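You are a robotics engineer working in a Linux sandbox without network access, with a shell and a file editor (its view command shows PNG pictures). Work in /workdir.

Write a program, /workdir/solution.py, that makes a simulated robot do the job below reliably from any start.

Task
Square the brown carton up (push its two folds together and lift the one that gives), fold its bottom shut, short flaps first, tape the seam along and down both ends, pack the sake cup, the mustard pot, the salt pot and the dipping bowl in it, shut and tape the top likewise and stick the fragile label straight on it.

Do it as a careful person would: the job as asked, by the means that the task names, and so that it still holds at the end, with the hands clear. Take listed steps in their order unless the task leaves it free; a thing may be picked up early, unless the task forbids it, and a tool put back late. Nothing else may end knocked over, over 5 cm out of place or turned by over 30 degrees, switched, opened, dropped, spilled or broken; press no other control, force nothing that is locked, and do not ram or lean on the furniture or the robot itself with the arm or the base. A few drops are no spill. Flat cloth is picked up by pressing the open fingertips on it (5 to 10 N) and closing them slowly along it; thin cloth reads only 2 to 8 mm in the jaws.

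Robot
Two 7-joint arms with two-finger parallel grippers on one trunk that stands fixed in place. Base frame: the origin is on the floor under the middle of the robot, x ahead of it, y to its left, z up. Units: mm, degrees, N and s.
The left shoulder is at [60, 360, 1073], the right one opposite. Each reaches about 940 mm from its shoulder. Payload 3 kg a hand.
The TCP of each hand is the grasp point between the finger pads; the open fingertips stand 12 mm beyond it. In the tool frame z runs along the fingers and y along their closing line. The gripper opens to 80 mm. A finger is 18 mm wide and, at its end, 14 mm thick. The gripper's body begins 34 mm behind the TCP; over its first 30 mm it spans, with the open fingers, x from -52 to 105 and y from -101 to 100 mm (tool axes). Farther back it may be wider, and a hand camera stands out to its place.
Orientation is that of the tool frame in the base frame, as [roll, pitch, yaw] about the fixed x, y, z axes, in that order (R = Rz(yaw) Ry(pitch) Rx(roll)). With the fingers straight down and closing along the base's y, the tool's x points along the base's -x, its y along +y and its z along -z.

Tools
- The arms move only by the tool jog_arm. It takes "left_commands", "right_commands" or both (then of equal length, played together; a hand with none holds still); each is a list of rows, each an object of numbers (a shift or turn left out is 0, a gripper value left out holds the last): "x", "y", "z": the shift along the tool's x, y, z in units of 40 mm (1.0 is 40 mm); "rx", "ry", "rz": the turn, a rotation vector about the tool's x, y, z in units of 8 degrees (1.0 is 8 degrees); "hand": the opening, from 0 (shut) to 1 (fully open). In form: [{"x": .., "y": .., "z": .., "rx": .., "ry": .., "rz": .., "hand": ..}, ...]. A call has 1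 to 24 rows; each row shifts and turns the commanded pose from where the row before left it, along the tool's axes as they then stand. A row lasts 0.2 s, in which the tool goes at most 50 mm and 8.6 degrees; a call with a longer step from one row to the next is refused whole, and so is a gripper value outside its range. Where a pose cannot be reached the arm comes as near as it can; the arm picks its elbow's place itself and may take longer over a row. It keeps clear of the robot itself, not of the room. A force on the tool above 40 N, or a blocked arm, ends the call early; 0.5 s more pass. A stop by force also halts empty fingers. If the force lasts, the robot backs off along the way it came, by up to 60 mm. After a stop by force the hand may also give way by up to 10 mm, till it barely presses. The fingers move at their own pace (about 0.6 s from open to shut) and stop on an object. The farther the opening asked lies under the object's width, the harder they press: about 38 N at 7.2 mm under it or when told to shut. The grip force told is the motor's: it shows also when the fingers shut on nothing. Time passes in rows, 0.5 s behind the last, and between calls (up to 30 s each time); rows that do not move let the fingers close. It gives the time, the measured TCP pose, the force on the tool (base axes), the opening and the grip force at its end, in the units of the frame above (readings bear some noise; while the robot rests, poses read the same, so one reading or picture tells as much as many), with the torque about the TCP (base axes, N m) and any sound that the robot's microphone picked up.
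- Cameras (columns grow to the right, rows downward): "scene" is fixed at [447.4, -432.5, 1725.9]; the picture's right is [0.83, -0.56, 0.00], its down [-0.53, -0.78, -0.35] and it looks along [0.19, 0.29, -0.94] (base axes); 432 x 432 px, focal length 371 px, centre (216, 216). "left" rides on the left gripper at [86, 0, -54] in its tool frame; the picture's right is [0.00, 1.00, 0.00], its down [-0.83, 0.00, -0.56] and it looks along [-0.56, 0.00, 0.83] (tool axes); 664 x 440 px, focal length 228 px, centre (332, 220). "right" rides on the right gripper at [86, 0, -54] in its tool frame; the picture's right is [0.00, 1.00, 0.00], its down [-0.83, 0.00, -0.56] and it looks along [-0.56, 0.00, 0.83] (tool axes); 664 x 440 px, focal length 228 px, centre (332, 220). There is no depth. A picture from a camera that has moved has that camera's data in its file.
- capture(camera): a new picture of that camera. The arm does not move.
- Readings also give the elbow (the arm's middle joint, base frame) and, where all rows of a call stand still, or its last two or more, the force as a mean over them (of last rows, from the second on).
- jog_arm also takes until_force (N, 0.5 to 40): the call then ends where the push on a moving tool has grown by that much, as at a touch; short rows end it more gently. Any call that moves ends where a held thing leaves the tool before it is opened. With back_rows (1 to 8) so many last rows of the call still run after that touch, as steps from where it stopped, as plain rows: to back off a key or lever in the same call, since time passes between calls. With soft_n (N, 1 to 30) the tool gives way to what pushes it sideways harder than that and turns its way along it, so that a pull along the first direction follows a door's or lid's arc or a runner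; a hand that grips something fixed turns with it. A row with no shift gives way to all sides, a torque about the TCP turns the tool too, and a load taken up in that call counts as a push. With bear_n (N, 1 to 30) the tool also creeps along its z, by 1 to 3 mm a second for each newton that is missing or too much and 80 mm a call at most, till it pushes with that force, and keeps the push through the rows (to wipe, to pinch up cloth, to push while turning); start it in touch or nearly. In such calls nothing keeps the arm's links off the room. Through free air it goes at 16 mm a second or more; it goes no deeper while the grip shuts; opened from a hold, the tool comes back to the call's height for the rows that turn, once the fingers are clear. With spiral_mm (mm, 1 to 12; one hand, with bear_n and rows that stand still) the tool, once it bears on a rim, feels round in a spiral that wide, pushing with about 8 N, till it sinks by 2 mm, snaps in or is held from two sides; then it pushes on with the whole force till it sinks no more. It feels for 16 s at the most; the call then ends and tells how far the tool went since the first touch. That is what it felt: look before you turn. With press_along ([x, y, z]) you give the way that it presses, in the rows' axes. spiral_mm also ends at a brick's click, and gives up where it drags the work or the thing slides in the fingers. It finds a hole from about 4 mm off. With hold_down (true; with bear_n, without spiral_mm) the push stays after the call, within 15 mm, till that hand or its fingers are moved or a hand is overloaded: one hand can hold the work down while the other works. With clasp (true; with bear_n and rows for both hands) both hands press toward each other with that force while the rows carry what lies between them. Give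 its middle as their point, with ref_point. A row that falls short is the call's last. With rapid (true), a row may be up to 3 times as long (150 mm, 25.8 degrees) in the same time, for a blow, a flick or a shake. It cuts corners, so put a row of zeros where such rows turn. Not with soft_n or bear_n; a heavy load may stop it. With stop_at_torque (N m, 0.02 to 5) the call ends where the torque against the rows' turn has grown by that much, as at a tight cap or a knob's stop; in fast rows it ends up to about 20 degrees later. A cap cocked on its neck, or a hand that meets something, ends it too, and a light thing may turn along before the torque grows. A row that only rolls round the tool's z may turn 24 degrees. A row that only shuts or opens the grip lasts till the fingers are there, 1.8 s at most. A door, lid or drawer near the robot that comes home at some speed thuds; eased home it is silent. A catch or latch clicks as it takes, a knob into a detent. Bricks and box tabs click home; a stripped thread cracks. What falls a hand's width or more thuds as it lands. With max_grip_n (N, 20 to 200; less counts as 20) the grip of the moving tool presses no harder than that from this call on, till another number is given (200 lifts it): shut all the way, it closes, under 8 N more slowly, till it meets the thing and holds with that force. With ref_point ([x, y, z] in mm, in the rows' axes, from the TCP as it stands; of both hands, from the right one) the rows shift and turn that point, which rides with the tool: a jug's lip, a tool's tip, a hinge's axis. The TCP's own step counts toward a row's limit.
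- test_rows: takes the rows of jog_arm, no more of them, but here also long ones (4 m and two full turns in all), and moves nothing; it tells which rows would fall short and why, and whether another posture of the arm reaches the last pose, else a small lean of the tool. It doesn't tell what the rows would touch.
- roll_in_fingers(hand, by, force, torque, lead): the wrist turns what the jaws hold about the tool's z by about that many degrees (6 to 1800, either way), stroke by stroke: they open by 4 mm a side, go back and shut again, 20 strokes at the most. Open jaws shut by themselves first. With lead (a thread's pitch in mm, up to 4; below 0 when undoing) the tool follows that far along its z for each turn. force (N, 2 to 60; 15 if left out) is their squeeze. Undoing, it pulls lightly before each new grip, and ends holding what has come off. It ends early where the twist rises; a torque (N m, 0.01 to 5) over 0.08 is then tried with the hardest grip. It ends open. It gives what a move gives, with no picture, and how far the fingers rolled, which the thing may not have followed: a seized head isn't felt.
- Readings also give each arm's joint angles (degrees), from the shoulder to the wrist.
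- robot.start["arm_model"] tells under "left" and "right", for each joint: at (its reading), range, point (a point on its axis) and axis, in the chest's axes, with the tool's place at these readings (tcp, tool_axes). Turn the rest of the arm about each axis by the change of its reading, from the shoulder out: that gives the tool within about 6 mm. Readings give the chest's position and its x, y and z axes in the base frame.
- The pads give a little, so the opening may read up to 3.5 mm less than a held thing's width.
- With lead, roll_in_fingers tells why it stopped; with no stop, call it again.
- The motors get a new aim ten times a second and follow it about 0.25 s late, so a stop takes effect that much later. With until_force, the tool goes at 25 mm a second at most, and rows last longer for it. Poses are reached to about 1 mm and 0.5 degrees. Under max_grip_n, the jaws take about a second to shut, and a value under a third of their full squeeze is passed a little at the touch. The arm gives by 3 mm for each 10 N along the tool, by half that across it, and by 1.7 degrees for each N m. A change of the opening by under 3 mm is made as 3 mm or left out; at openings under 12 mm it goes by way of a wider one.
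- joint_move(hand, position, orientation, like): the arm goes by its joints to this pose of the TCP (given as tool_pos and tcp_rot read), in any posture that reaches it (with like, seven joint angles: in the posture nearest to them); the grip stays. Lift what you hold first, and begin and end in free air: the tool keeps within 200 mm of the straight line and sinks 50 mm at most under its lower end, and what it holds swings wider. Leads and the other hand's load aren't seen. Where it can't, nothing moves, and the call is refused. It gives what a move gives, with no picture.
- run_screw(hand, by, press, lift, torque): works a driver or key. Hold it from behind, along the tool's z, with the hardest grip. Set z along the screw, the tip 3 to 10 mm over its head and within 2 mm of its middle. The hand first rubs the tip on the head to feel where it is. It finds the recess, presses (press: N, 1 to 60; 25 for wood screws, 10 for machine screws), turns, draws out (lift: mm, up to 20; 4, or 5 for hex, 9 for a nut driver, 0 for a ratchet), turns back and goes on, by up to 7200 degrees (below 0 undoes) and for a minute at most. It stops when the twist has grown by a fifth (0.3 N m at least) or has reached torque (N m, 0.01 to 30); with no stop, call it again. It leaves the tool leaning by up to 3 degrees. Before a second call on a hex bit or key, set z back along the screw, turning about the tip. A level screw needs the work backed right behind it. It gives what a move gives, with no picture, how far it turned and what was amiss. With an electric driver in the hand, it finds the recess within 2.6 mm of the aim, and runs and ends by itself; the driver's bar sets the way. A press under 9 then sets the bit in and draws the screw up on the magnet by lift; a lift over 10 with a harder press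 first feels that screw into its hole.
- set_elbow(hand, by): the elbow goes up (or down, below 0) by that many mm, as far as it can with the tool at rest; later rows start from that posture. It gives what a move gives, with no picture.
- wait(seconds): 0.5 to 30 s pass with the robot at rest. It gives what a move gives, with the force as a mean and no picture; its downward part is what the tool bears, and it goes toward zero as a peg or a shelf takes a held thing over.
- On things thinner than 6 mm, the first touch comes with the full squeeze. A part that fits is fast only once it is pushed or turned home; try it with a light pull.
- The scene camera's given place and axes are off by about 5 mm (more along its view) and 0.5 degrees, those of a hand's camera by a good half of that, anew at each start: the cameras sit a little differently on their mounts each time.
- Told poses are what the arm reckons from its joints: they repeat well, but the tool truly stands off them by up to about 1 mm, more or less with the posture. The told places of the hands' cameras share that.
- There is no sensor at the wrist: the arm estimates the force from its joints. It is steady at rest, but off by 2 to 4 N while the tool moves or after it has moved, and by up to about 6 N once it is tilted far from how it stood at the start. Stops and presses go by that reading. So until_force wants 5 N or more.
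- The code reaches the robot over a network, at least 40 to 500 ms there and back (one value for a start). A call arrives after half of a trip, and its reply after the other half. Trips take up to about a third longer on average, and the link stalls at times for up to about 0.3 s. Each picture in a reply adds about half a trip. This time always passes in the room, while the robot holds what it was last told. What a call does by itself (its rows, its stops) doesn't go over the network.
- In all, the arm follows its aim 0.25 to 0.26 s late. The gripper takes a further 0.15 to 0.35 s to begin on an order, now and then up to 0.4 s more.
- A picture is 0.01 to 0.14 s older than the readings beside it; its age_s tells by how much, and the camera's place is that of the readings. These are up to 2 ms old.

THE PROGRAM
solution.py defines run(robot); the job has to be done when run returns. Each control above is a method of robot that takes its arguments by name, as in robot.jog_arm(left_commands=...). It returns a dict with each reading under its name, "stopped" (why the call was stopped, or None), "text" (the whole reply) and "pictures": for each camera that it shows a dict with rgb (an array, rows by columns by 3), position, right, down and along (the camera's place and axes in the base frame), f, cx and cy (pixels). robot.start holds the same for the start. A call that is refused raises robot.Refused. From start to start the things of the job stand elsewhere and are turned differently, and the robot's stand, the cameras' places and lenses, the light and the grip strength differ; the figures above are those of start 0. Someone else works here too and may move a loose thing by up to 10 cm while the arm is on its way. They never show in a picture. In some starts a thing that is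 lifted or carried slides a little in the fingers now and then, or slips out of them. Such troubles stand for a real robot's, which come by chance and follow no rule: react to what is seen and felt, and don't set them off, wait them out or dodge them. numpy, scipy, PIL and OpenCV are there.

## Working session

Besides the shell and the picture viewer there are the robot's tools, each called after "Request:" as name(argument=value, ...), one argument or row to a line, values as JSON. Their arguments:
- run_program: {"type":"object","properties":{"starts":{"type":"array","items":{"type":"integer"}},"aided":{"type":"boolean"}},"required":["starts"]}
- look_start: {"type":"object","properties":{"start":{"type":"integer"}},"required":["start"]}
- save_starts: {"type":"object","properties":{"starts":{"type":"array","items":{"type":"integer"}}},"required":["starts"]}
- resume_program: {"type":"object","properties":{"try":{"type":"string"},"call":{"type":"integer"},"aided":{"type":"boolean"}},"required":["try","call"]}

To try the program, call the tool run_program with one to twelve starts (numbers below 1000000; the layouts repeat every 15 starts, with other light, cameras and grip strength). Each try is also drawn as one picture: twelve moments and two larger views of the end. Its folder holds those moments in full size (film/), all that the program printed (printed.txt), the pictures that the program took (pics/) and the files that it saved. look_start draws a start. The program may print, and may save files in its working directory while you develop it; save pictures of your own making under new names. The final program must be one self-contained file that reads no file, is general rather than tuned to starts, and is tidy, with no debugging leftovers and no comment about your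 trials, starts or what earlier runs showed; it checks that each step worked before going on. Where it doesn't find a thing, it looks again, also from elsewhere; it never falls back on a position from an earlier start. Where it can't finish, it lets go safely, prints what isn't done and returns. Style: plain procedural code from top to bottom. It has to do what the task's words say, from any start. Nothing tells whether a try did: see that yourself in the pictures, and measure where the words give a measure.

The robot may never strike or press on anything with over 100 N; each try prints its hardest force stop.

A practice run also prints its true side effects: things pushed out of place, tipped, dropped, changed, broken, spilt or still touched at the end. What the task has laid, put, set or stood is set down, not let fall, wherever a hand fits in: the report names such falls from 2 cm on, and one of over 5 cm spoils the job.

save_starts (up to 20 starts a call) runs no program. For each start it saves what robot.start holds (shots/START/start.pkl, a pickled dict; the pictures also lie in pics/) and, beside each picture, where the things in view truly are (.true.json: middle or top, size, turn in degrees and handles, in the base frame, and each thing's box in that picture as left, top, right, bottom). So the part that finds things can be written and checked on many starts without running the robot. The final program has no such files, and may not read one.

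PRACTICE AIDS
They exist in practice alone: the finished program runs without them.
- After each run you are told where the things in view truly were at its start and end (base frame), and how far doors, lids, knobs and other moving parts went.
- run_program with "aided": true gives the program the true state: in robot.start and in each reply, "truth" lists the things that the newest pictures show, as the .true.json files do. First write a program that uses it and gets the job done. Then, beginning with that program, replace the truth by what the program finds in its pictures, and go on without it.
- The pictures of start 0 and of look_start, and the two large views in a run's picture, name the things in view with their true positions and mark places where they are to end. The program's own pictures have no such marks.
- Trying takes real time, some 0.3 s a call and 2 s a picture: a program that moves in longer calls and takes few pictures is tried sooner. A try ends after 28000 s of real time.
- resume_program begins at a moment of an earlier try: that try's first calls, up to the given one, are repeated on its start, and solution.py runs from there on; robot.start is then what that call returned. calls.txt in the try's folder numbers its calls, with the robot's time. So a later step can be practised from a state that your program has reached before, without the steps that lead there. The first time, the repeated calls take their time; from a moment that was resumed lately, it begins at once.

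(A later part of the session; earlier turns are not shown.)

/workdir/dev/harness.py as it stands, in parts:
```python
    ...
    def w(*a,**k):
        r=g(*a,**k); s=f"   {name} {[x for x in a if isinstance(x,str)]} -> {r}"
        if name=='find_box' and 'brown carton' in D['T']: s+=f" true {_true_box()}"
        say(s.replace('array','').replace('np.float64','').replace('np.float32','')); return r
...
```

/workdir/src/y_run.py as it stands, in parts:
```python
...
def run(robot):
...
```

Request:
run_program(
  starts=[21,24,26,28,16,19,22],
  aided=true,
)

```text
start 21: the program ran to its end; ended at 1176 s after 426 calls; force stops 0; side effects: none; picture: runs/066_start21/film.png
truly, at the start (base frame, mm): brown carton middle [712.0, -159.0, 742.0], turned -99.0 degrees; sake cup middle [798.0, 165.0, 760.0], turned 172.0 degrees; brown carton inside top [668.0, -152.0, 818.0], turned -99.0 degrees; mustard pot middle [887.0, -34.0, 761.0], turned -3.0 degrees; salt pot middle [788.0, 3.0, 759.0], turned 97.0 degrees; dipping bowl middle [788.0, 239.0, 757.0], turned 85.0 degrees; fragile label middle [897.0, 153.0, 815.0], turned -107.0 degrees; brown carton back bottom flap middle [600.0, -293.0, 751.0], turned to 0.0 degrees (shut 90.0, open 0.0); brown carton front bottom flap middle [624.0, -145.0, 742.0], turned to 0.0 degrees (shut 90.0, open 0.0); brown carton left bottom flap middle [633.0, -116.0, 748.0], turned to 0.0 degrees (shut 90.0, open 0.0); brown carton back wall middle [687.0, -307.0, 751.0], turned to 178.0 degrees (shut 90.0, open 0.0); brown carton left wall middle [716.0, -130.0, 748.0], turned to 2.0 degrees (shut 90.0, open 0.0); brown carton back top flap middle [775.0, -322.0, 751.0], turned to 0.0 degrees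 (shut 90.0, open 0.0); brown carton front top flap middle [799.0, -174.0, 742.0], turned to 0.0 degrees (shut 90.0, open 0.0); brown carton left top flap middle [800.0, -143.0, 748.0], turned to 0.0 degrees (shut 90.0, open 0.0); label feeder middle [922.0, 145.0, 777.0], turned -107.0 degrees
truly, at the end (base frame, mm): brown carton middle [652.0, -251.0, 792.0], turned 160.0 degrees; fragile label middle [693.0, -148.0, 845.0], turned -111.0 degrees; red tape gun middle [794.0, -497.0, 769.0], turned -2.0 degrees; brown carton right top flap middle [612.0, -153.0, 839.0], turned to 89.9 degrees (shut 90.0, open 0.0); brown carton back top flap middle [686.0, -141.0, 843.0], turned to 90.2 degrees (shut 90.0, open 0.0); brown carton right wall middle [575.0, -141.0, 792.0], turned to 87.5 degrees (shut 90.0, open 0.0); brown carton front top flap middle [665.0, -216.0, 843.0], turned to 90.2 degrees (shut 90.0, open 0.0); brown carton back wall middle [699.0, -105.0, 792.0], turned to 92.5 degrees (shut 90.0, open 0.0); brown carton left top flap middle [739.0, -204.0, 839.0], turned to 89.9 degrees (shut 90.0, open 0.0); brown carton left wall middle [776.0, -216.0, 792.0], turned to 87.5 degrees (shut 90.0, open 0.0); brown carton front bottom flap middle [665.0, -216.0, 742.0], turned to 90.0 degrees (shut 90.0, open 0.0)
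truly, parts that move: brown carton back bottom flap turns from 90 (shut) to 0 (open) degrees: 0 at the start, -0.6 to 90.3 on the way, 90 at the end; brown carton front bottom flap turns from 90 (shut) to 0 (open) degrees: 0 at the start, 0 to 90.3 on the way, 90 at the end; brown carton left bottom flap turns from 90 (shut) to 0 (open) degrees: 0 at the start, 0 to 147 on the way, 89.7 at the end; brown carton back wall turns from 90 (shut) to 0 (open) degrees: 178 at the start, 45.1 to 178 on the way, 92.5 at the end; brown carton left wall turns from 90 (shut) to 0 (open) degrees: 2 at the start, 2 to 134.9 on the way, 87.5 at the end; brown carton back top flap turns from 90 (shut) to 0 (open) degrees: 0 at the start, -88.2 to 90.3 on the way, 90.2 at the end; brown carton front top flap turns from 90 (shut) to 0 (open) degrees: 0 at the start, -87.9 to 90.5 on the way, 90.2 at the end; brown carton left top flap turns from 90 (shut) to 0 (open) degrees: 0 at the start, -58.8 to 123.9 on the way, 89.9 at the end
OK to return_gun 426

start 24: the program ran to its end; ended at 1108 s after 407 calls; force stops 0; side effects: none; picture: runs/066_start24/film.png
truly, at the start (base frame, mm): brown carton middle [746.0, -152.0, 742.0], turned -90.0 degrees; sake cup middle [662.0, 43.0, 760.0], turned 145.0 degrees; brown carton inside top [701.0, -152.0, 818.0], turned -90.0 degrees; mustard pot middle [629.0, 248.0, 761.0], turned -92.0 degrees; salt pot middle [759.0, 186.0, 759.0], turned -168.0 degrees; dipping bowl middle [790.0, 51.0, 757.0], turned -19.0 degrees; fragile label middle [888.0, 140.0, 815.0], turned -81.0 degrees; brown carton front bottom flap middle [657.0, -153.0, 742.0], turned to 0.0 degrees (shut 90.0, open 0.0); brown carton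 left bottom flap middle [661.0, -123.0, 748.0], turned to 0.0 degrees (shut 90.0, open 0.0); brown carton back bottom flap middle [658.0, -303.0, 751.0], turned to 0.0 degrees (shut 90.0, open 0.0); brown carton right bottom flap middle [663.0, -333.0, 744.0], turned to -0.0 degrees (shut 90.0, open 0.0); brown carton left wall middle [746.0, -122.0, 748.0], turned to 2.0 degrees (shut 90.0, open 0.0); brown carton back wall middle [747.0, -302.0, 751.0], turned to 178.0 degrees (shut 90.0, open 0.0); brown carton right wall middle [747.0, -332.0, 744.0], turned to 2.0 degrees (shut 90.0, open 0.0); brown carton left top flap middle [831.0, -121.0, 748.0], turned to 0.0 degrees (shut 90.0, open 0.0); brown carton front top flap middle [835.0, -151.0, 742.0], turned to 0.0 degrees (shut 90.0, open 0.0)
truly, at the end (base frame, mm): brown carton middle [652.0, -251.0, 792.0], turned 159.0 degrees; fragile label middle [694.0, -148.0, 845.0], turned -111.0 degrees; red tape gun middle [789.0, -553.0, 769.0], turned 24.0 degrees; brown carton right top flap middle [613.0, -153.0, 839.0], turned to 89.9 degrees (shut 90.0, open 0.0); brown carton back top flap middle [687.0, -141.0, 843.0], turned to 90.2 degrees (shut 90.0, open 0.0); brown carton right wall middle [576.0, -140.0, 792.0], turned to 87.6 degrees (shut 90.0, open 0.0); brown carton front top flap middle [665.0, -216.0, 843.0], turned to 90.2 degrees (shut 90.0, open 0.0); brown carton back wall middle [701.0, -106.0, 792.0], turned to 92.4 degrees (shut 90.0, open 0.0); brown carton left top flap middle [740.0, -204.0, 839.0], turned to 89.9 degrees (shut 90.0, open 0.0); brown carton left wall middle [776.0, -216.0, 792.0], turned to 87.6 degrees (shut 90.0, open 0.0)
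truly, parts that move: brown carton front bottom flap turns from 90 (shut) to 0 (open) degrees: 0 at the start, -0.2 to 90.3 on the way, 90 at the end; brown carton left bottom flap turns from 90 (shut) to 0 (open) degrees: 0 at the start, 0 to 148.7 on the way, 89.7 at the end; brown carton back bottom flap turns from 90 (shut) to 0 (open) degrees: 0 at the start, -0.8 to 90.3 on the way, 90 at the end; brown carton right bottom flap turns from 90 (shut) to 0 (open) degrees: -0 at the start, -0 to 144.6 on the way, 89.7 at the end; brown carton left wall turns from 90 (shut) to 0 (open) degrees: 2 at the start, 2 to 134.6 on the way, 87.6 at the end; brown carton back wall turns from 90 (shut) to 0 (open) degrees: 178 at the start, 45.4 to 178 on the way, 92.4 at the end; brown carton right wall turns from 90 (shut) to 0 (open) degrees: 2 at the start, 2 to 134.6 on the way, 87.6 at the end; brown carton left top flap turns from 90 (shut) to 0 (open) degrees: 0 at the start, -60.6 to 125.8 on the way, 89.9 at the end
OK to return_gun 407

start 26: the program ran to its end; ended at 1316 s after 494 calls; force stops 0; side effects: none; picture: runs/066_start26/film.png
truly, at the start (base frame, mm): brown carton middle [687.0, -265.0, 742.0], turned -99.0 degrees; sake cup middle [650.0, 71.0, 760.0], turned 91.0 degrees; brown carton inside top [643.0, -258.0, 818.0], turned -99.0 degrees; mustard pot middle [824.0, -88.0, 761.0], turned 101.0 degrees; salt pot middle [781.0, -2.0, 759.0], turned -56.0 degrees; dipping bowl middle [711.0, 185.0, 757.0], turned 124.0 degrees; fragile label middle [899.0, 46.0, 815.0], turned -91.0 degrees; brown carton back bottom flap middle [575.0, -399.0, 751.0], turned to 0.0 degrees (shut 90.0, open 0.0); brown carton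 front bottom flap middle [599.0, -251.0, 742.0], turned to 0.0 degrees (shut 90.0, open 0.0); brown carton left bottom flap middle [608.0, -222.0, 748.0], turned to 0.0 degrees (shut 90.0, open 0.0); brown carton back wall middle [663.0, -413.0, 751.0], turned to 178.0 degrees (shut 90.0, open 0.0); label feeder middle [925.0, 46.0, 777.0], turned -91.0 degrees; brown carton left wall middle [692.0, -235.0, 748.0], turned to 2.0 degrees (shut 90.0, open 0.0); brown carton back top flap middle [751.0, -427.0, 751.0], turned to 0.0 degrees (shut 90.0, open 0.0)
truly, at the end (base frame, mm): brown carton middle [654.0, -251.0, 792.0], turned 159.0 degrees; fragile label middle [685.0, -142.0, 845.0], turned -111.0 degrees; red tape gun middle [752.0, -632.0, 769.0], turned 30.0 degrees; brown carton right top flap middle [614.0, -152.0, 839.0], turned to 89.7 degrees (shut 90.0, open 0.0); brown carton back top flap middle [689.0, -141.0, 843.0], turned to 89.8 degrees (shut 90.0, open 0.0); brown carton right wall middle [578.0, -140.0, 792.0], turned to 87.5 degrees (shut 90.0, open 0.0); brown carton front top flap middle [667.0, -215.0, 843.0], turned to 89.8 degrees (shut 90.0, open 0.0); brown carton back wall middle [703.0, -105.0, 792.0], turned to 92.5 degrees (shut 90.0, open 0.0); brown carton left top flap middle [742.0, -204.0, 839.0], turned to 89.7 degrees (shut 90.0, open 0.0); brown carton left wall middle [778.0, -216.0, 792.0], turned to 87.5 degrees (shut 90.0, open 0.0); brown carton front bottom flap middle [667.0, -215.0, 742.0], turned to 90.0 degrees (shut 90.0, open 0.0)
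truly, parts that move: brown carton back bottom flap turns from 90 (shut) to 0 (open) degrees: 0 at the start, -0.4 to 90.3 on the way, 90 at the end; brown carton front bottom flap turns from 90 (shut) to 0 (open) degrees: 0 at the start, 0 to 90.3 on the way, 90 at the end; brown carton left bottom flap turns from 90 (shut) to 0 (open) degrees: 0 at the start, 0 to 145.5 on the way, 89.7 at the end; brown carton back wall turns from 90 (shut) to 0 (open) degrees: 178 at the start, 45.7 to 178 on the way, 92.5 at the end; brown carton left wall turns from 90 (shut) to 0 (open) degrees: 2 at the start, 2 to 134.3 on the way, 87.5 at the end; brown carton back top flap turns from 90 (shut) to 0 (open) degrees: 0 at the start, -87.7 to 90.3 on the way, 89.8 at the end; brown carton front top flap turns from 90 (shut) to 0 (open) degrees: 0 at the start, -88.5 to 90.5 on the way, 89.8 at the end; brown carton left top flap turns from 90 (shut) to 0 (open) degrees: 0 at the start, -58.8 to 128.3 on the way, 89.7 at the end
OK to return_gun 494

start 28: the program ran to its end; ended at 1052 s after 403 calls; force stops 0; side effects: none; picture: runs/066_start28/film.png
truly, at the start (base frame, mm): brown carton middle [731.0, -73.0, 742.0], turned -93.0 degrees; sake cup middle [625.0, 235.0, 760.0], turned 134.0 degrees; brown carton inside top [686.0, -71.0, 818.0], turned -93.0 degrees; mustard pot middle [718.0, 243.0, 761.0], turned -49.0 degrees; salt pot middle [894.0, 91.0, 759.0], turned -24.0 degrees; dipping bowl middle [649.0, 121.0, 757.0], turned 172.0 degrees; fragile label middle [862.0, 282.0, 815.0], turned -81.0 degrees; brown carton back bottom flap middle [634.0, -218.0, 751.0], turned to 0.0 degrees (shut 90.0, open 0.0); brown carton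 back wall middle [723.0, -223.0, 751.0], turned to 178.0 degrees (shut 90.0, open 0.0); brown carton back top flap middle [811.0, -228.0, 751.0], turned to 0.0 degrees (shut 90.0, open 0.0); brown carton front bottom flap middle [642.0, -68.0, 742.0], turned to 0.0 degrees (shut 90.0, open 0.0); label feeder middle [887.0, 286.0, 777.0], turned -81.0 degrees; brown carton left bottom flap middle [648.0, -39.0, 748.0], turned to 0.0 degrees (shut 90.0, open 0.0); brown carton left wall middle [733.0, -43.0, 748.0], turned to 2.0 degrees (shut 90.0, open 0.0); red tape gun middle [821.0, -478.0, 769.0], turned 1.0 degrees; brown carton front top flap middle [820.0, -78.0, 742.0], turned to 0.0 degrees (shut 90.0, open 0.0)
truly, at the end (base frame, mm): brown carton middle [648.0, -251.0, 792.0], turned 160.0 degrees; fragile label middle [691.0, -146.0, 846.0], turned -108.0 degrees; red tape gun middle [824.0, -465.0, 769.0], turned 1.0 degrees; brown carton right top flap middle [609.0, -155.0, 839.0], turned to 89.6 degrees (shut 90.0, open 0.0); brown carton back top flap middle [687.0, -142.0, 844.0], turned to 88.8 degrees (shut 90.0, open 0.0); brown carton left top flap middle [739.0, -201.0, 839.0], turned to 89.6 degrees (shut 90.0, open 0.0); brown carton front top flap middle [661.0, -215.0, 844.0], turned to 88.4 degrees (shut 90.0, open 0.0); brown carton left wall middle [775.0, -214.0, 792.0], turned to 89.8 degrees (shut 90.0, open 0.0); brown carton right wall middle [573.0, -142.0, 792.0], turned to 89.8 degrees (shut 90.0, open 0.0); brown carton back wall middle [700.0, -106.0, 792.0], turned to 90.2 degrees (shut 90.0, open 0.0); scrap crock middle [1170.0, -450.0, 824.0], turned -90.0 degrees
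truly, parts that move: brown carton back bottom flap turns from 90 (shut) to 0 (open) degrees: 0 at the start, -0.4 to 90.3 on the way, 90 at the end; brown carton back wall turns from 90 (shut) to 0 (open) degrees: 178 at the start, 45.5 to 178 on the way, 90.2 at the end; brown carton back top flap turns from 90 (shut) to 0 (open) degrees: 0 at the start, -88.6 to 90.3 on the way, 88.8 at the end; brown carton front bottom flap turns from 90 (shut) to 0 (open) degrees: 0 at the start, -0.5 to 90.3 on the way, 90 at the end; brown carton left bottom flap turns from 90 (shut) to 0 (open) degrees: 0 at the start, 0 to 144.3 on the way, 89.7 at the end; brown carton left wall turns from 90 (shut) to 0 (open) degrees: 2 at the start, 2 to 134.5 on the way, 89.8 at the end; brown carton front top flap turns from 90 (shut) to 0 (open) degrees: 0 at the start, -88.3 to 90.7 on the way, 88.4 at the end; brown carton left top flap turns from 90 (shut) to 0 (open) degrees: 0 at the start, -58.8 to 126.1 on the way, 89.6 at the end
OK to return_gun 403

start 16: the program ran to its end; ended at 250 s after 101 calls; force stops 1, the hardest at 48 N; side effects: pk carton left bottom is still touched; pk carton right bottom is still touched; picture: runs/066_start16/film.png
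truly, at the start (base frame, mm): brown carton middle [714.0, -143.0, 742.0], turned -80.0 degrees; sake cup middle [595.0, 59.0, 760.0], turned -89.0 degrees; brown carton inside top [670.0, -151.0, 818.0], turned -80.0 degrees; mustard pot middle [776.0, 181.0, 761.0], turned 35.0 degrees; salt pot middle [687.0, 32.0, 759.0], turned -87.0 degrees; dipping bowl middle [888.0, -37.0, 757.0], turned 157.0 degrees; fragile label middle [903.0, 106.0, 815.0], turned -105.0 degrees; brown carton back bottom flap middle [653.0, -307.0, 751.0], turned to 0.0 degrees (shut 90.0, open 0.0); brown carton front bottom flap middle [626.0, -159.0, 742.0], turned to 0.0 degrees (shut 90.0, open 0.0); brown carton left bottom flap middle [625.0, -129.0, 748.0], turned to 0.0 degrees (shut 90.0, open 0.0); brown carton back wall middle [740.0, -291.0, 751.0], turned to 178.0 degrees (shut 90.0, open 0.0); brown carton left wall middle [708.0, -114.0, 748.0], turned to 2.0 degrees (shut 90.0, open 0.0); label feeder middle [928.0, 100.0, 777.0], turned -105.0 degrees; brown carton back top flap middle [828.0, -275.0, 751.0], turned to 0.0 degrees (shut 90.0, open 0.0)
truly, at the end (base frame, mm): brown carton middle [602.0, -190.0, 867.0], turned -92.0 degrees; sake cup middle [595.0, 59.0, 760.0], turned -89.0 degrees; brown carton inside top [678.0, -193.0, 911.0], turned -92.0 degrees; mustard pot middle [763.0, 144.0, 761.0], turned -2.0 degrees; salt pot middle [705.0, 59.0, 759.0], turned -87.0 degrees; dipping bowl middle [654.0, 146.0, 757.0], turned -106.0 degrees; fragile label middle [903.0, 106.0, 815.0], turned -105.0 degrees; brown carton left bottom flap middle [682.0, -87.0, 951.0], turned to 2.3 degrees (shut 90.0, open 0.0); brown carton right bottom flap middle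 [675.0, -297.0, 952.0], turned to 2.6 degrees (shut 90.0, open 0.0); brown carton left wall middle [682.0, -85.0, 866.0], turned to 90.3 degrees (shut 90.0, open 0.0); brown carton right wall middle [675.0, -299.0, 867.0], turned to 90.3 degrees (shut 90.0, open 0.0); brown carton back bottom flap middle [749.0, -194.0, 955.0], turned to 8.9 degrees (shut 90.0, open 0.0); brown carton front bottom flap middle [601.0, -190.0, 956.0], turned to -0.5 degrees (shut 90.0, open 0.0); brown carton right top flap middle [675.0, -300.0, 782.0], turned to -0.8 degrees (shut 90.0, open 0.0); brown carton left top flap middle [682.0, -86.0, 782.0], turned to 0.3 degrees (shut 90.0, open 0.0); brown carton back wall middle [755.0, -194.0, 867.0], turned to 89.7 degrees (shut 90.0, open 0.0)
truly, parts that move: brown carton back bottom flap turns from 90 (shut) to 0 (open) degrees: 0 at the start, -0.1 to 25.9 on the way, 8.9 at the end; brown carton front bottom flap turns from 90 (shut) to 0 (open) degrees: 0 at the start, -0.5 to 0.2 on the way, -0.5 at the end; brown carton left bottom flap turns from 90 (shut) to 0 (open) degrees: 0 at the start, -3 to 2.4 on the way, 2.3 at the end; brown carton back wall turns from 90 (shut) to 0 (open) degrees: 178 at the start, 46 to 178 on the way, 89.7 at the end; brown carton left wall turns from 90 (shut) to 0 (open) degrees: 2 at the start, 2 to 134 on the way, 90.3 at the end; brown carton back top flap turns from 90 (shut) to 0 (open) degrees: 0 at the start, -1 to 0 on the way, -1 at the end; brown carton front top flap turns from 90 (shut) to 0 (open) degrees: 0 at the start, 0 to 12 on the way, 0.8 at the end; brown carton left top flap turns from 90 (shut) to 0 (open) degrees: 0 at the start, 0 to 0.3 on the way, 0.3 at the end
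FAILED in close_bottom 98 RuntimeError('stopped in row 12 (left hand): the force on the tool passed its limit at 48 N (the readings are from after the stop); the commanded pose is now the measured one')

start 19: the program ran to its end; ended at 311 s after 152 calls; force stops 0; side effects: none; picture: runs/066_start19/film.png
truly, at the start (base frame, mm): brown carton middle [740.0, 25.0, 742.0], turned -90.0 degrees; sake cup middle [583.0, 235.0, 760.0], turned -5.0 degrees; brown carton inside top [695.0, 25.0, 818.0], turned -90.0 degrees; mustard pot middle [771.0, 281.0, 761.0], turned 44.0 degrees; salt pot middle [793.0, 163.0, 759.0], turned -165.0 degrees; dipping bowl middle [798.0, 399.0, 757.0], turned 105.0 degrees; fragile label middle [860.0, 280.0, 815.0], turned -90.0 degrees; brown carton back bottom flap middle [651.0, -125.0, 751.0], turned to 0.0 degrees (shut 90.0, open 0.0); brown carton back wall middle [740.0, -125.0, 751.0], turned to 178.0 degrees (shut 90.0, open 0.0); brown carton back top flap middle [829.0, -125.0, 751.0], turned to 0.0 degrees (shut 90.0, open 0.0); brown carton front bottom flap middle [651.0, 25.0, 742.0], turned to 0.0 degrees (shut 90.0, open 0.0); brown carton left bottom flap middle [655.0, 55.0, 748.0], turned to 0.0 degrees (shut 90.0, open 0.0); brown carton left wall middle [740.0, 55.0, 748.0], turned to 2.0 degrees (shut 90.0, open 0.0); red tape gun middle [774.0, -391.0, 769.0], turned 10.0 degrees; label feeder middle [886.0, 280.0, 777.0], turned -90.0 degrees; brown carton front top flap middle [829.0, 25.0, 742.0], turned to 0.0 degrees (shut 90.0, open 0.0)
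truly, at the end (base frame, mm): sake cup middle [583.0, 235.0, 760.0], turned -5.0 degrees; brown carton inside top [695.0, 25.0, 818.0], turned -90.0 degrees; mustard pot middle [727.0, 228.0, 761.0], turned 120.0 degrees; salt pot middle [655.0, 313.0, 759.0], turned 97.0 degrees; dipping bowl middle [851.0, 397.0, 757.0], turned 102.0 degrees; fragile label middle [860.0, 280.0, 815.0], turned -90.0 degrees; label feeder middle [886.0, 280.0, 777.0], turned -90.0 degrees; brown carton left bottom flap middle [655.0, 55.0, 748.0], turned to 0.0 degrees (shut 90.0, open 0.0); brown carton left wall middle [740.0, 55.0, 748.0], turned to 2.0 degrees (shut 90.0, open 0.0); brown carton front bottom flap middle [651.0, 25.0, 742.0], turned to 0.0 degrees (shut 90.0, open 0.0); brown carton left top flap middle [825.0, 55.0, 748.0], turned to 0.0 degrees (shut 90.0, open 0.0); brown carton front top flap middle [829.0, 25.0, 742.0], turned to 0.0 degrees (shut 90.0, open 0.0); red tape gun middle [774.0, -391.0, 769.0], turned 10.0 degrees; brown carton back bottom flap middle [651.0, -125.0, 751.0], turned to 0.0 degrees (shut 90.0, open 0.0)
truly, parts that move: brown carton back bottom flap turns from 90 (shut) to 0 (open) degrees: 0 at the start, 0 to 0 on the way, 0 at the end; brown carton back wall turns from 90 (shut) to 0 (open) degrees: 178 at the start, 178 to 178 on the way, 178 at the end; brown carton back top flap turns from 90 (shut) to 0 (open) degrees: 0 at the start, 0 to 0 on the way, 0 at the end; brown carton front bottom flap turns from 90 (shut) to 0 (open) degrees: 0 at the start, 0 to 0 on the way, 0 at the end; brown carton left bottom flap turns from 90 (shut) to 0 (open) degrees: 0 at the start, 0 to 0 on the way, 0 at the end; brown carton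 left wall turns from 90 (shut) to 0 (open) degrees: 2 at the start, 2 to 2 on the way, 2 at the end; brown carton front top flap turns from 90 (shut) to 0 (open) degrees: 0 at the start, 0 to 0 on the way, 0 at the end; brown carton left top flap turns from 90 (shut) to 0 (open) degrees: 0 at the start, 0 to 0 on the way, 0 at the end
FAILED in make_room 149 RuntimeError("the pots could not be moved out of the carton's way")

start 22: the program ran to its end; ended at 1110 s after 423 calls; force stops 0; side effects: none; picture: runs/066_start22/film.png
truly, at the start (base frame, mm): brown carton middle [704.0, -294.0, 742.0], turned -67.0 degrees; sake cup middle [678.0, -4.0, 760.0], turned 106.0 degrees; brown carton inside top [663.0, -311.0, 818.0], turned -67.0 degrees; mustard pot middle [596.0, 170.0, 761.0], turned -150.0 degrees; salt pot middle [910.0, -175.0, 759.0], turned -180.0 degrees; dipping bowl middle [777.0, 128.0, 757.0], turned -15.0 degrees; fragile label middle [865.0, 55.0, 815.0], turned -95.0 degrees; brown carton left bottom flap middle [614.0, -299.0, 748.0], turned to 0.0 degrees (shut 90.0, open 0.0); brown carton front bottom flap middle [622.0, -329.0, 742.0], turned to 0.0 degrees (shut 90.0, open 0.0); brown carton back bottom flap middle [680.0, -467.0, 751.0], turned to 0.0 degrees (shut 90.0, open 0.0); brown carton left wall middle [692.0, -267.0, 748.0], turned to 2.0 degrees (shut 90.0, open 0.0); brown carton back wall middle [762.0, -433.0, 751.0], turned to 178.0 degrees (shut 90.0, open 0.0); label feeder middle [891.0, 53.0, 777.0], turned -95.0 degrees; brown carton left top flap middle [771.0, -234.0, 748.0], turned to 0.0 degrees (shut 90.0, open 0.0); brown carton front top flap middle [786.0, -260.0,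 742.0], turned to 0.0 degrees (shut 90.0, open 0.0); brown carton back top flap middle [843.0, -398.0, 751.0], turned to 0.0 degrees (shut 90.0, open 0.0)
truly, at the end (base frame, mm): brown carton middle [654.0, -251.0, 792.0], turned 160.0 degrees; fragile label middle [685.0, -142.0, 845.0], turned -110.0 degrees; red tape gun middle [734.0, -659.0, 769.0], turned 8.0 degrees; brown carton right top flap middle [614.0, -153.0, 839.0], turned to 89.9 degrees (shut 90.0, open 0.0); brown carton back top flap middle [688.0, -141.0, 843.0], turned to 90.2 degrees (shut 90.0, open 0.0); brown carton right wall middle [578.0, -141.0, 792.0], turned to 87.6 degrees (shut 90.0, open 0.0); brown carton front top flap middle [667.0, -215.0, 843.0], turned to 90.2 degrees (shut 90.0, open 0.0); brown carton back wall middle [702.0, -105.0, 792.0], turned to 92.4 degrees (shut 90.0, open 0.0); brown carton left top flap middle [742.0, -203.0, 839.0], turned to 89.9 degrees (shut 90.0, open 0.0); brown carton left wall middle [778.0, -215.0, 792.0], turned to 87.6 degrees (shut 90.0, open 0.0); label feeder middle [891.0, 53.0, 777.0], turned -95.0 degrees
truly, parts that move: brown carton left bottom flap turns from 90 (shut) to 0 (open) degrees: 0 at the start, 0 to 145.5 on the way, 89.7 at the end; brown carton front bottom flap turns from 90 (shut) to 0 (open) degrees: 0 at the start, -0.5 to 90.3 on the way, 90 at the end; brown carton back bottom flap turns from 90 (shut) to 0 (open) degrees: 0 at the start, -0.6 to 90.3 on the way, 90 at the end; brown carton left wall turns from 90 (shut) to 0 (open) degrees: 2 at the start, 2 to 134.3 on the way, 87.6 at the end; brown carton back wall turns from 90 (shut) to 0 (open) degrees: 178 at the start, 45.7 to 178 on the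 way, 92.4 at the end; brown carton left top flap turns from 90 (shut) to 0 (open) degrees: 0 at the start, -61 to 126.3 on the way, 89.9 at the end; brown carton front top flap turns from 90 (shut) to 0 (open) degrees: 0 at the start, -88.7 to 90.5 on the way, 90.2 at the end; brown carton back top flap turns from 90 (shut) to 0 (open) degrees: 0 at the start, -88.8 to 90.3 on the way, 90.2 at the end
OK to return_gun 423
```

```bash
cd /workdir; N=28 W=150 dev/lg 066_start16 '== stand_up' | cut -c1-150; echo; C=1 N=60 W=130 dev/lg 066_start19 '== make_room' | grep -vE "find_pot \['(salt|sake|must)|OFF" | sed -E 's/ (C\[|[a-z]{2}=)[^ ]*//g' | head -32
```

```text
== stand_up 71
72 stand_up:8 L[1,0,0]w80 R[0,-1,-1]w80
73 stand_up:9 cap left C[686,-252,742]/-25/0
76 stand_up:16 R[0,-1,1]w60
77 stand_up:17 R[-3,-2,2]w60
78 stand_up:18 R[-2,-2,2]w3
79 stand_up:20 R[5,1,19]w12 C[652,-236,851]/-75/67 bb=8 ft=10 lw=97
80 stand_up:20 R[8,4,26]w19 C[662,-233,855]/-76/72 bb=20 ft=12 lb=-2 lw=102
OFF right [ 5.4 2.9 16.4]
81 stand_up:21 R[9,4,30]w20 C[664,-232,856]/-76/74 bb=26 lb=-3
OFF right [ 6.5 3.6 18.5]
82 stand_up:23 R[0,0,0]w40 C[606,-221,866]/-85/90 bb=9 lw=96
83 stand_up:24 R[-1,-1,0]w40
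== close_bottom 83
find_box [] -> (([ 682.6, -207.4, -84.3]), (0.596059137042551)) true [ 681.5 -206. -85. ]
88 turn_box:16 R[0,-1,0]w80
89 turn_box:17 R[-1,0,2]w80
90 turn_box:18 R[-1,0,2]w3 C[607,-221,866]/-84/90 lw=95
91 turn_box:20 R[-1,0,0]w3 C[595,-186,867]/-90/90 lw=88
92 turn_box:23 R[-1,0,1]w80 C[594,-186,866]/-90/90
93 turn_box:24 R[1,0,-1]w80
find_box [] -> (([ 672.4, -191. , -89.3]), (0.5971948851168032)) true [ 670.5 -189. -90. ]
97 fold_short_flaps:12 L[2,-2,0]w80 R[-1,0,0]w80
98 fold_short_flaps:13 L[4,7,-1]w78 R[-1,-10,-1]w78 stopped in row 12 (left hand): the force on the tool passed its limit at 48 N ; the commande C[602
run:1491 close_bottom:1356 fold_short_flaps:939 move_both:828 move:1468 move:192 require:121
99 run:14 cap left C[602,-191,867]/-92/90
100 run:14 cap right C[602,-190,867]/-92/90

== make_room 13
18 pick_pot:13 L[2,-1,-1]w55 salt[792,163,759]
19 pick_pot:15 L[1,-1,-3]w55 salt[789,154,819]
pick_pot ['salt pot'] -> True
20 shift_pot:7 L[1,0,0]w55 salt[702,269,880]t26
21 shift_pot:7 L[-1,0,2]w55 salt[666,311,819]
22 shift_pot:8 L[0,1,0]w55 salt[665,300,768]
23 shift_pot:9 L[0,1,0]w55 salt[666,298,761]
24 leave_pot:1 L[0,1,0]w71 salt[666,298,759]
26 pick_pot:5 L[0,-1,0]w80 bowl[816,398,757] croc[1170,300,814]/-90
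27 pick_pot:6 cap left bowl[850,397,757]
find_pot ['dipping bowl'] -> [809.5 398. 0. ]
pick_pot ['dipping bowl'] -> False
28 pick_pot:5 L[0,0,0]w80 bowl[851,397,757]
32 pick_pot:13 L[0,0,2]w53 must[771,280,761]
33 pick_pot:15 L[0,1,1]w53 must[761,280,821]
pick_pot ['mustard pot'] -> True
34 shift_pot:7 L[3,0,-1]w53 SLID mustard pot [-1.5 -0.1 3.2] stop must[723,219,818]
35 shift_pot:8 L[1,-1,-2]w53 must[727,227,766]
36 shift_pot:9 L[1,-1,-1]w53 TOUCH8 must[727,228,761]
43 pick_pot:13 L[0,0,0]w55 salt[666,296,759]
44 pick_pot:15 L[0,0,-1]w55 salt[665,297,819]
pick_pot ['salt pot'] -> True
45 shift_pot:7 L[0,0,0]w55 salt[644,326,820]
46 shift_pot:8 L[0,0,0]w55 salt[643,326,766]
47 shift_pot:9 L[0,0,0]w55 salt[643,326,759]
53 pick_pot:13 L[0,-1,1]w55 salt[644,326,759]
54 pick_pot:15 L[-1,0,-1]w55 salt[643,325,818]
pick_pot ['salt pot'] -> True
55 shift_pot:7 L[0,-1,0]w55 salt[679,326,819]
56 shift_pot:8 L[0,0,-1]w55 salt[679,326,766]
57 shift_pot:9 L[0,1,-1]w55 salt[679,326,759]
```

```bash
cd /workdir; cat > dev/tp <<'EOF'
#!/usr/bin/env python3
# tp run...: one line per strip
import re,sys,glob
for d in sorted(p for a in sys.argv[1:] for p in glob.glob(f'/workdir/runs/{a}'+('' if '_' in a else '*'))):
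  out='';fw=[]; s=d.split('start')[-1]
  for l in open(d+'/log.txt'):
    m=re.search(r'feel_wall:\d+ R\[(-?\d+),(-?\d+)',l)
    if m: fw.append(int(m[1])*.94-int(m[2])*.34)
    elif 'feel_wall []' in l: b=fw[0]; out+=f" [{len(fw)}:{fw[-1]-b:.0f}@{float(l.split('->')[1]):.0f}]"; fw=[]
    elif re.search(r'begin_strip:[679] |end_strip:[378]',l):
        m=re.search(r'R\[(-?\d+),(-?\d+),(-?\d+)\]w(\d+)',l); out+=f" {int(m[1])*.94-int(m[2])*.34-b:.0f},{m[3]}"+'r'*l.count(' rip')+'S'*l.count('snap')
    elif 'taped []' in l: print(s,out,l.split()[-1]); out=''
    elif 'SLID red' in l or 'left the tool' in l or 'its limit' in l: print(s,l[:100].strip())
  if out: print(s,out)
EOF
chmod +x dev/tp; dev/tp 066_start21 066_start22 066_start24 066_start26 066_start28
```

```text
21  [9:5@114] 2,-4rr -1,1 2,5rrr 0,0rrr [8:-3@-116] -3,-5rr -2,-7S True
21  [9:3@114] -1,-6r 1,-3r 0,5rrr 0,2rrr [8:-3@-116] -8,-3rr -4,-6S True
22  [6:3@120] 0,-4 0,-1 2,6rrr -1,4rrr [6:-5@-112] -7,-2rr -5,-4S True
22  [10:5@112] 2,-2r 2,3 2,8rrr -2,3rrr [9:-5@-116] -6,-2rr -5,-5S True
24  [10:5@112] 4,0r 2,6r 2,9rrr -0,0rrr [10:-4@-115] -5,-1rr -2,-2S True
24  [10:4@112] 3,0 1,6r 2,6rrr -0,-1rrr [9:-7@-116] -8,-2r -5,-2S True
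26  [10:3@112] 1,-2r -1,-3 -1,2rrS [11:0@110] -2,-4 -1,-3 -3,-3r -1,2rrrS -3,0 [6:-2@-122] -5,-3rr -2,-4S True
26 231 pick_pot:15 L[2,-1,0]w0 stopped in row 6 (left hand): the held thing left the tool; the commande
26 324 pick_pot:15 R[0,1,1]w39 stopped in row 6 (right hand): the held thing left the tool; the command
26 389 take_gun:11 R[0,1,0]w0 stopped in row 8 (right hand): the held thing left the tool; the commande
26  [9:4@114] 2,-1 2,3r 1,13rrr -2,3rrr [9:-4@-114] -6,-2rr -2,-4rrrrSSSS True
28  [8:5@116] 2,-1r 3,4r 1,8rrr 0,5rrr [7:-6@-115] -7,-3rr -2,-3S True
28 307 take_gun:11 R[-4,-1,0]w0 stopped in row 9 (right hand): the held thing left the tool; the comman
28 343 end_strip:5 L[-3,1,6]w70 R[-5,2,-1]w22  SLID red tape gun [-1.1 -2.2 -0.5] stop C[647,-251,792]/
28  [9:3@114] 2,-3 4,0r 0,7rr -1,0rrrr [7:-4@-117] -4,-4rrrS 2,-4 True
```

```bash
cd /workdir; N=80 W=150 dev/lg 066_start26 'hold_seam:8' 'taped' | grep -vE "feel_wall:|look_from|drag|lay_gun|OFF" | cut -c1-130 | head -32; python3 - <<'EOF'
import re,glob,numpy as np
for f in sorted(glob.glob('/workdir/runs/06[0-6]*/log.txt')):
    last={}
    for l in open(f):
        for n,p in re.findall(r' (salt|must|cup|bowl|gun|labe)\[([-\d,]+)\]',l):
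            p=np.array(list(map(int,p.split(','))))
            if n in last and last[n][0][2]<772 and p[2]<772 and np.linalg.norm(p-last[n][0])>14 and not re.search('drag|push_to|turn_box|locate_box|fold_|strip|label|taped|hold_seam',l) and p[1]>-110+0*(n=='gun'): print(f[14:-8],n,last[n][0],p,last[n][1],' '.join(l.split()[:2]))
            last[n]=(p,l.split()[0])
EOF
```

```text
110 hold_seam:8 L[0,3,10]w20 C[643,-251,866]/-21/90
111 hold_seam:9 R[0,1,0]w70 C[642,-252,866]/-21/90
== tape_bottom 111
find_gun [] -> [ 752.2 -639.4 30.2]
find_gun [] -> [ 752.9 -596.8 30.2]
120 take_gun:7 R[0,0,1]w56 bb=88 fb=88
121 take_gun:8 R[0,1,1]w56 fb=89
122 take_gun:8 R[0,1,2]w22 gun[751,-597,769]/30
123 take_gun:11 R[0,0,-4]w22 fb=88 gun[750,-600,917]/30t2
124 lay_strip:4 R[-1,3,-4]w22 C[642,-252,867]/-21/90 gun[792,-407,1096]/-27t87
125 lay_strip:4 R[-1,4,-3]w22 C[642,-252,866]/-21/90 fb=89 gun[798,-385,1100]/3t92
126 begin_strip:3 R[-1,3,-2]w22 fb=88 gun[837,-238,1026]/3t92
feel_wall [] -> 112
137 begin_strip:6 R[1,3,-2]w22 heard: rip lw=88 gun[816,-230,1071]/1t92
138 begin_strip:7 R[-1,3,-3]w22 gun[776,-216,1083]/-13t92
139 begin_strip:9 R[-1,3,2]w22 heard: snap, rip, rip C[643,-251,866]/-20/90 lw=87 gun[686,-181,1081]/-13t92
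140 begin_strip:12 R[-2,3,-3]w22 gun[711,-191,1111]/1t92
begin_strip [] -> None
141 begin_strip:3 R[0,2,-3]w22 heard: snap gun[837,-238,1027]/2t92
feel_wall [] -> 110
153 begin_strip:6 R[-1,4,-4]w22 C[640,-249,866]/-18/90 gun[814,-229,1072]/2t92
154 begin_strip:7 R[0,3,-3]w22 gun[774,-215,1083]/-13t92
155 begin_strip:9 R[-2,3,-3]w22 heard: rip gun[686,-180,1081]/-14t92
begin_strip [] -> (np.int64(104), (184.5))
156 hold_beside_seam:2 L[2,-1,0]w19
060_start4 must [653 -95 769] [668 -95 769] 226 252 set_in:9
060_start8 cup [710 -36 760] [732 -36 761] 1 15 pick_pot:5
060_start8 cup [732 -36 761] [778 -36 760] 15 16 pick_pot:6
060_start8 cup [778 -36 760] [793 -36 760] 16 17 stand_aside:3
061_start0 bowl [639 -90 757] [ 628 -105  757] 1 15 pick_pot:5
061_start12 cup [688 168 760] [631 150 760] 24 42 square_up:5
062_start10 bowl [638 199 757] [720 196 758] 193 194 pick_pot:14
062_start12 must [748 405 761] [741 340 761] 1 30 pick_pot:12
062_start2 must [576 194 761] [667 231 761] 1 188 pick_pot:5
065_start8 must [730 153 761] [768 123 761] 1 211 pick_pot:5
065_start8 must [777 115 761] [790 104 761] 212 213 stand_aside:3
066_start19 bowl [798 399 757] [816 398 757] 1 26 pick_pot:5
066_start19 bowl [816 398 757] [850 397 757] 26 27 pick_pot:6
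066_start21 cup [798 165 760] [763 210 760] 1 270 pick_pot:5
066_start21 cup [763 210 760] [745 234 760] 270 271 pick_pot:6
066_start26 must [824 -88 761] [779 -84 761] 1 16 pick_pot:5
066_start26 must [766 -83 761] [726 -80 761] 17 18 pick_pot:5
066_start26 bowl [711 185 757] [716 168 757] 1 231 pick_pot:15
066_start26 cup [650  71 760] [673  77 766] 1 324 pick_pot:15
066_start26 cup [673  77 766] [654  57 760] 324 325 leave_pot:1
```

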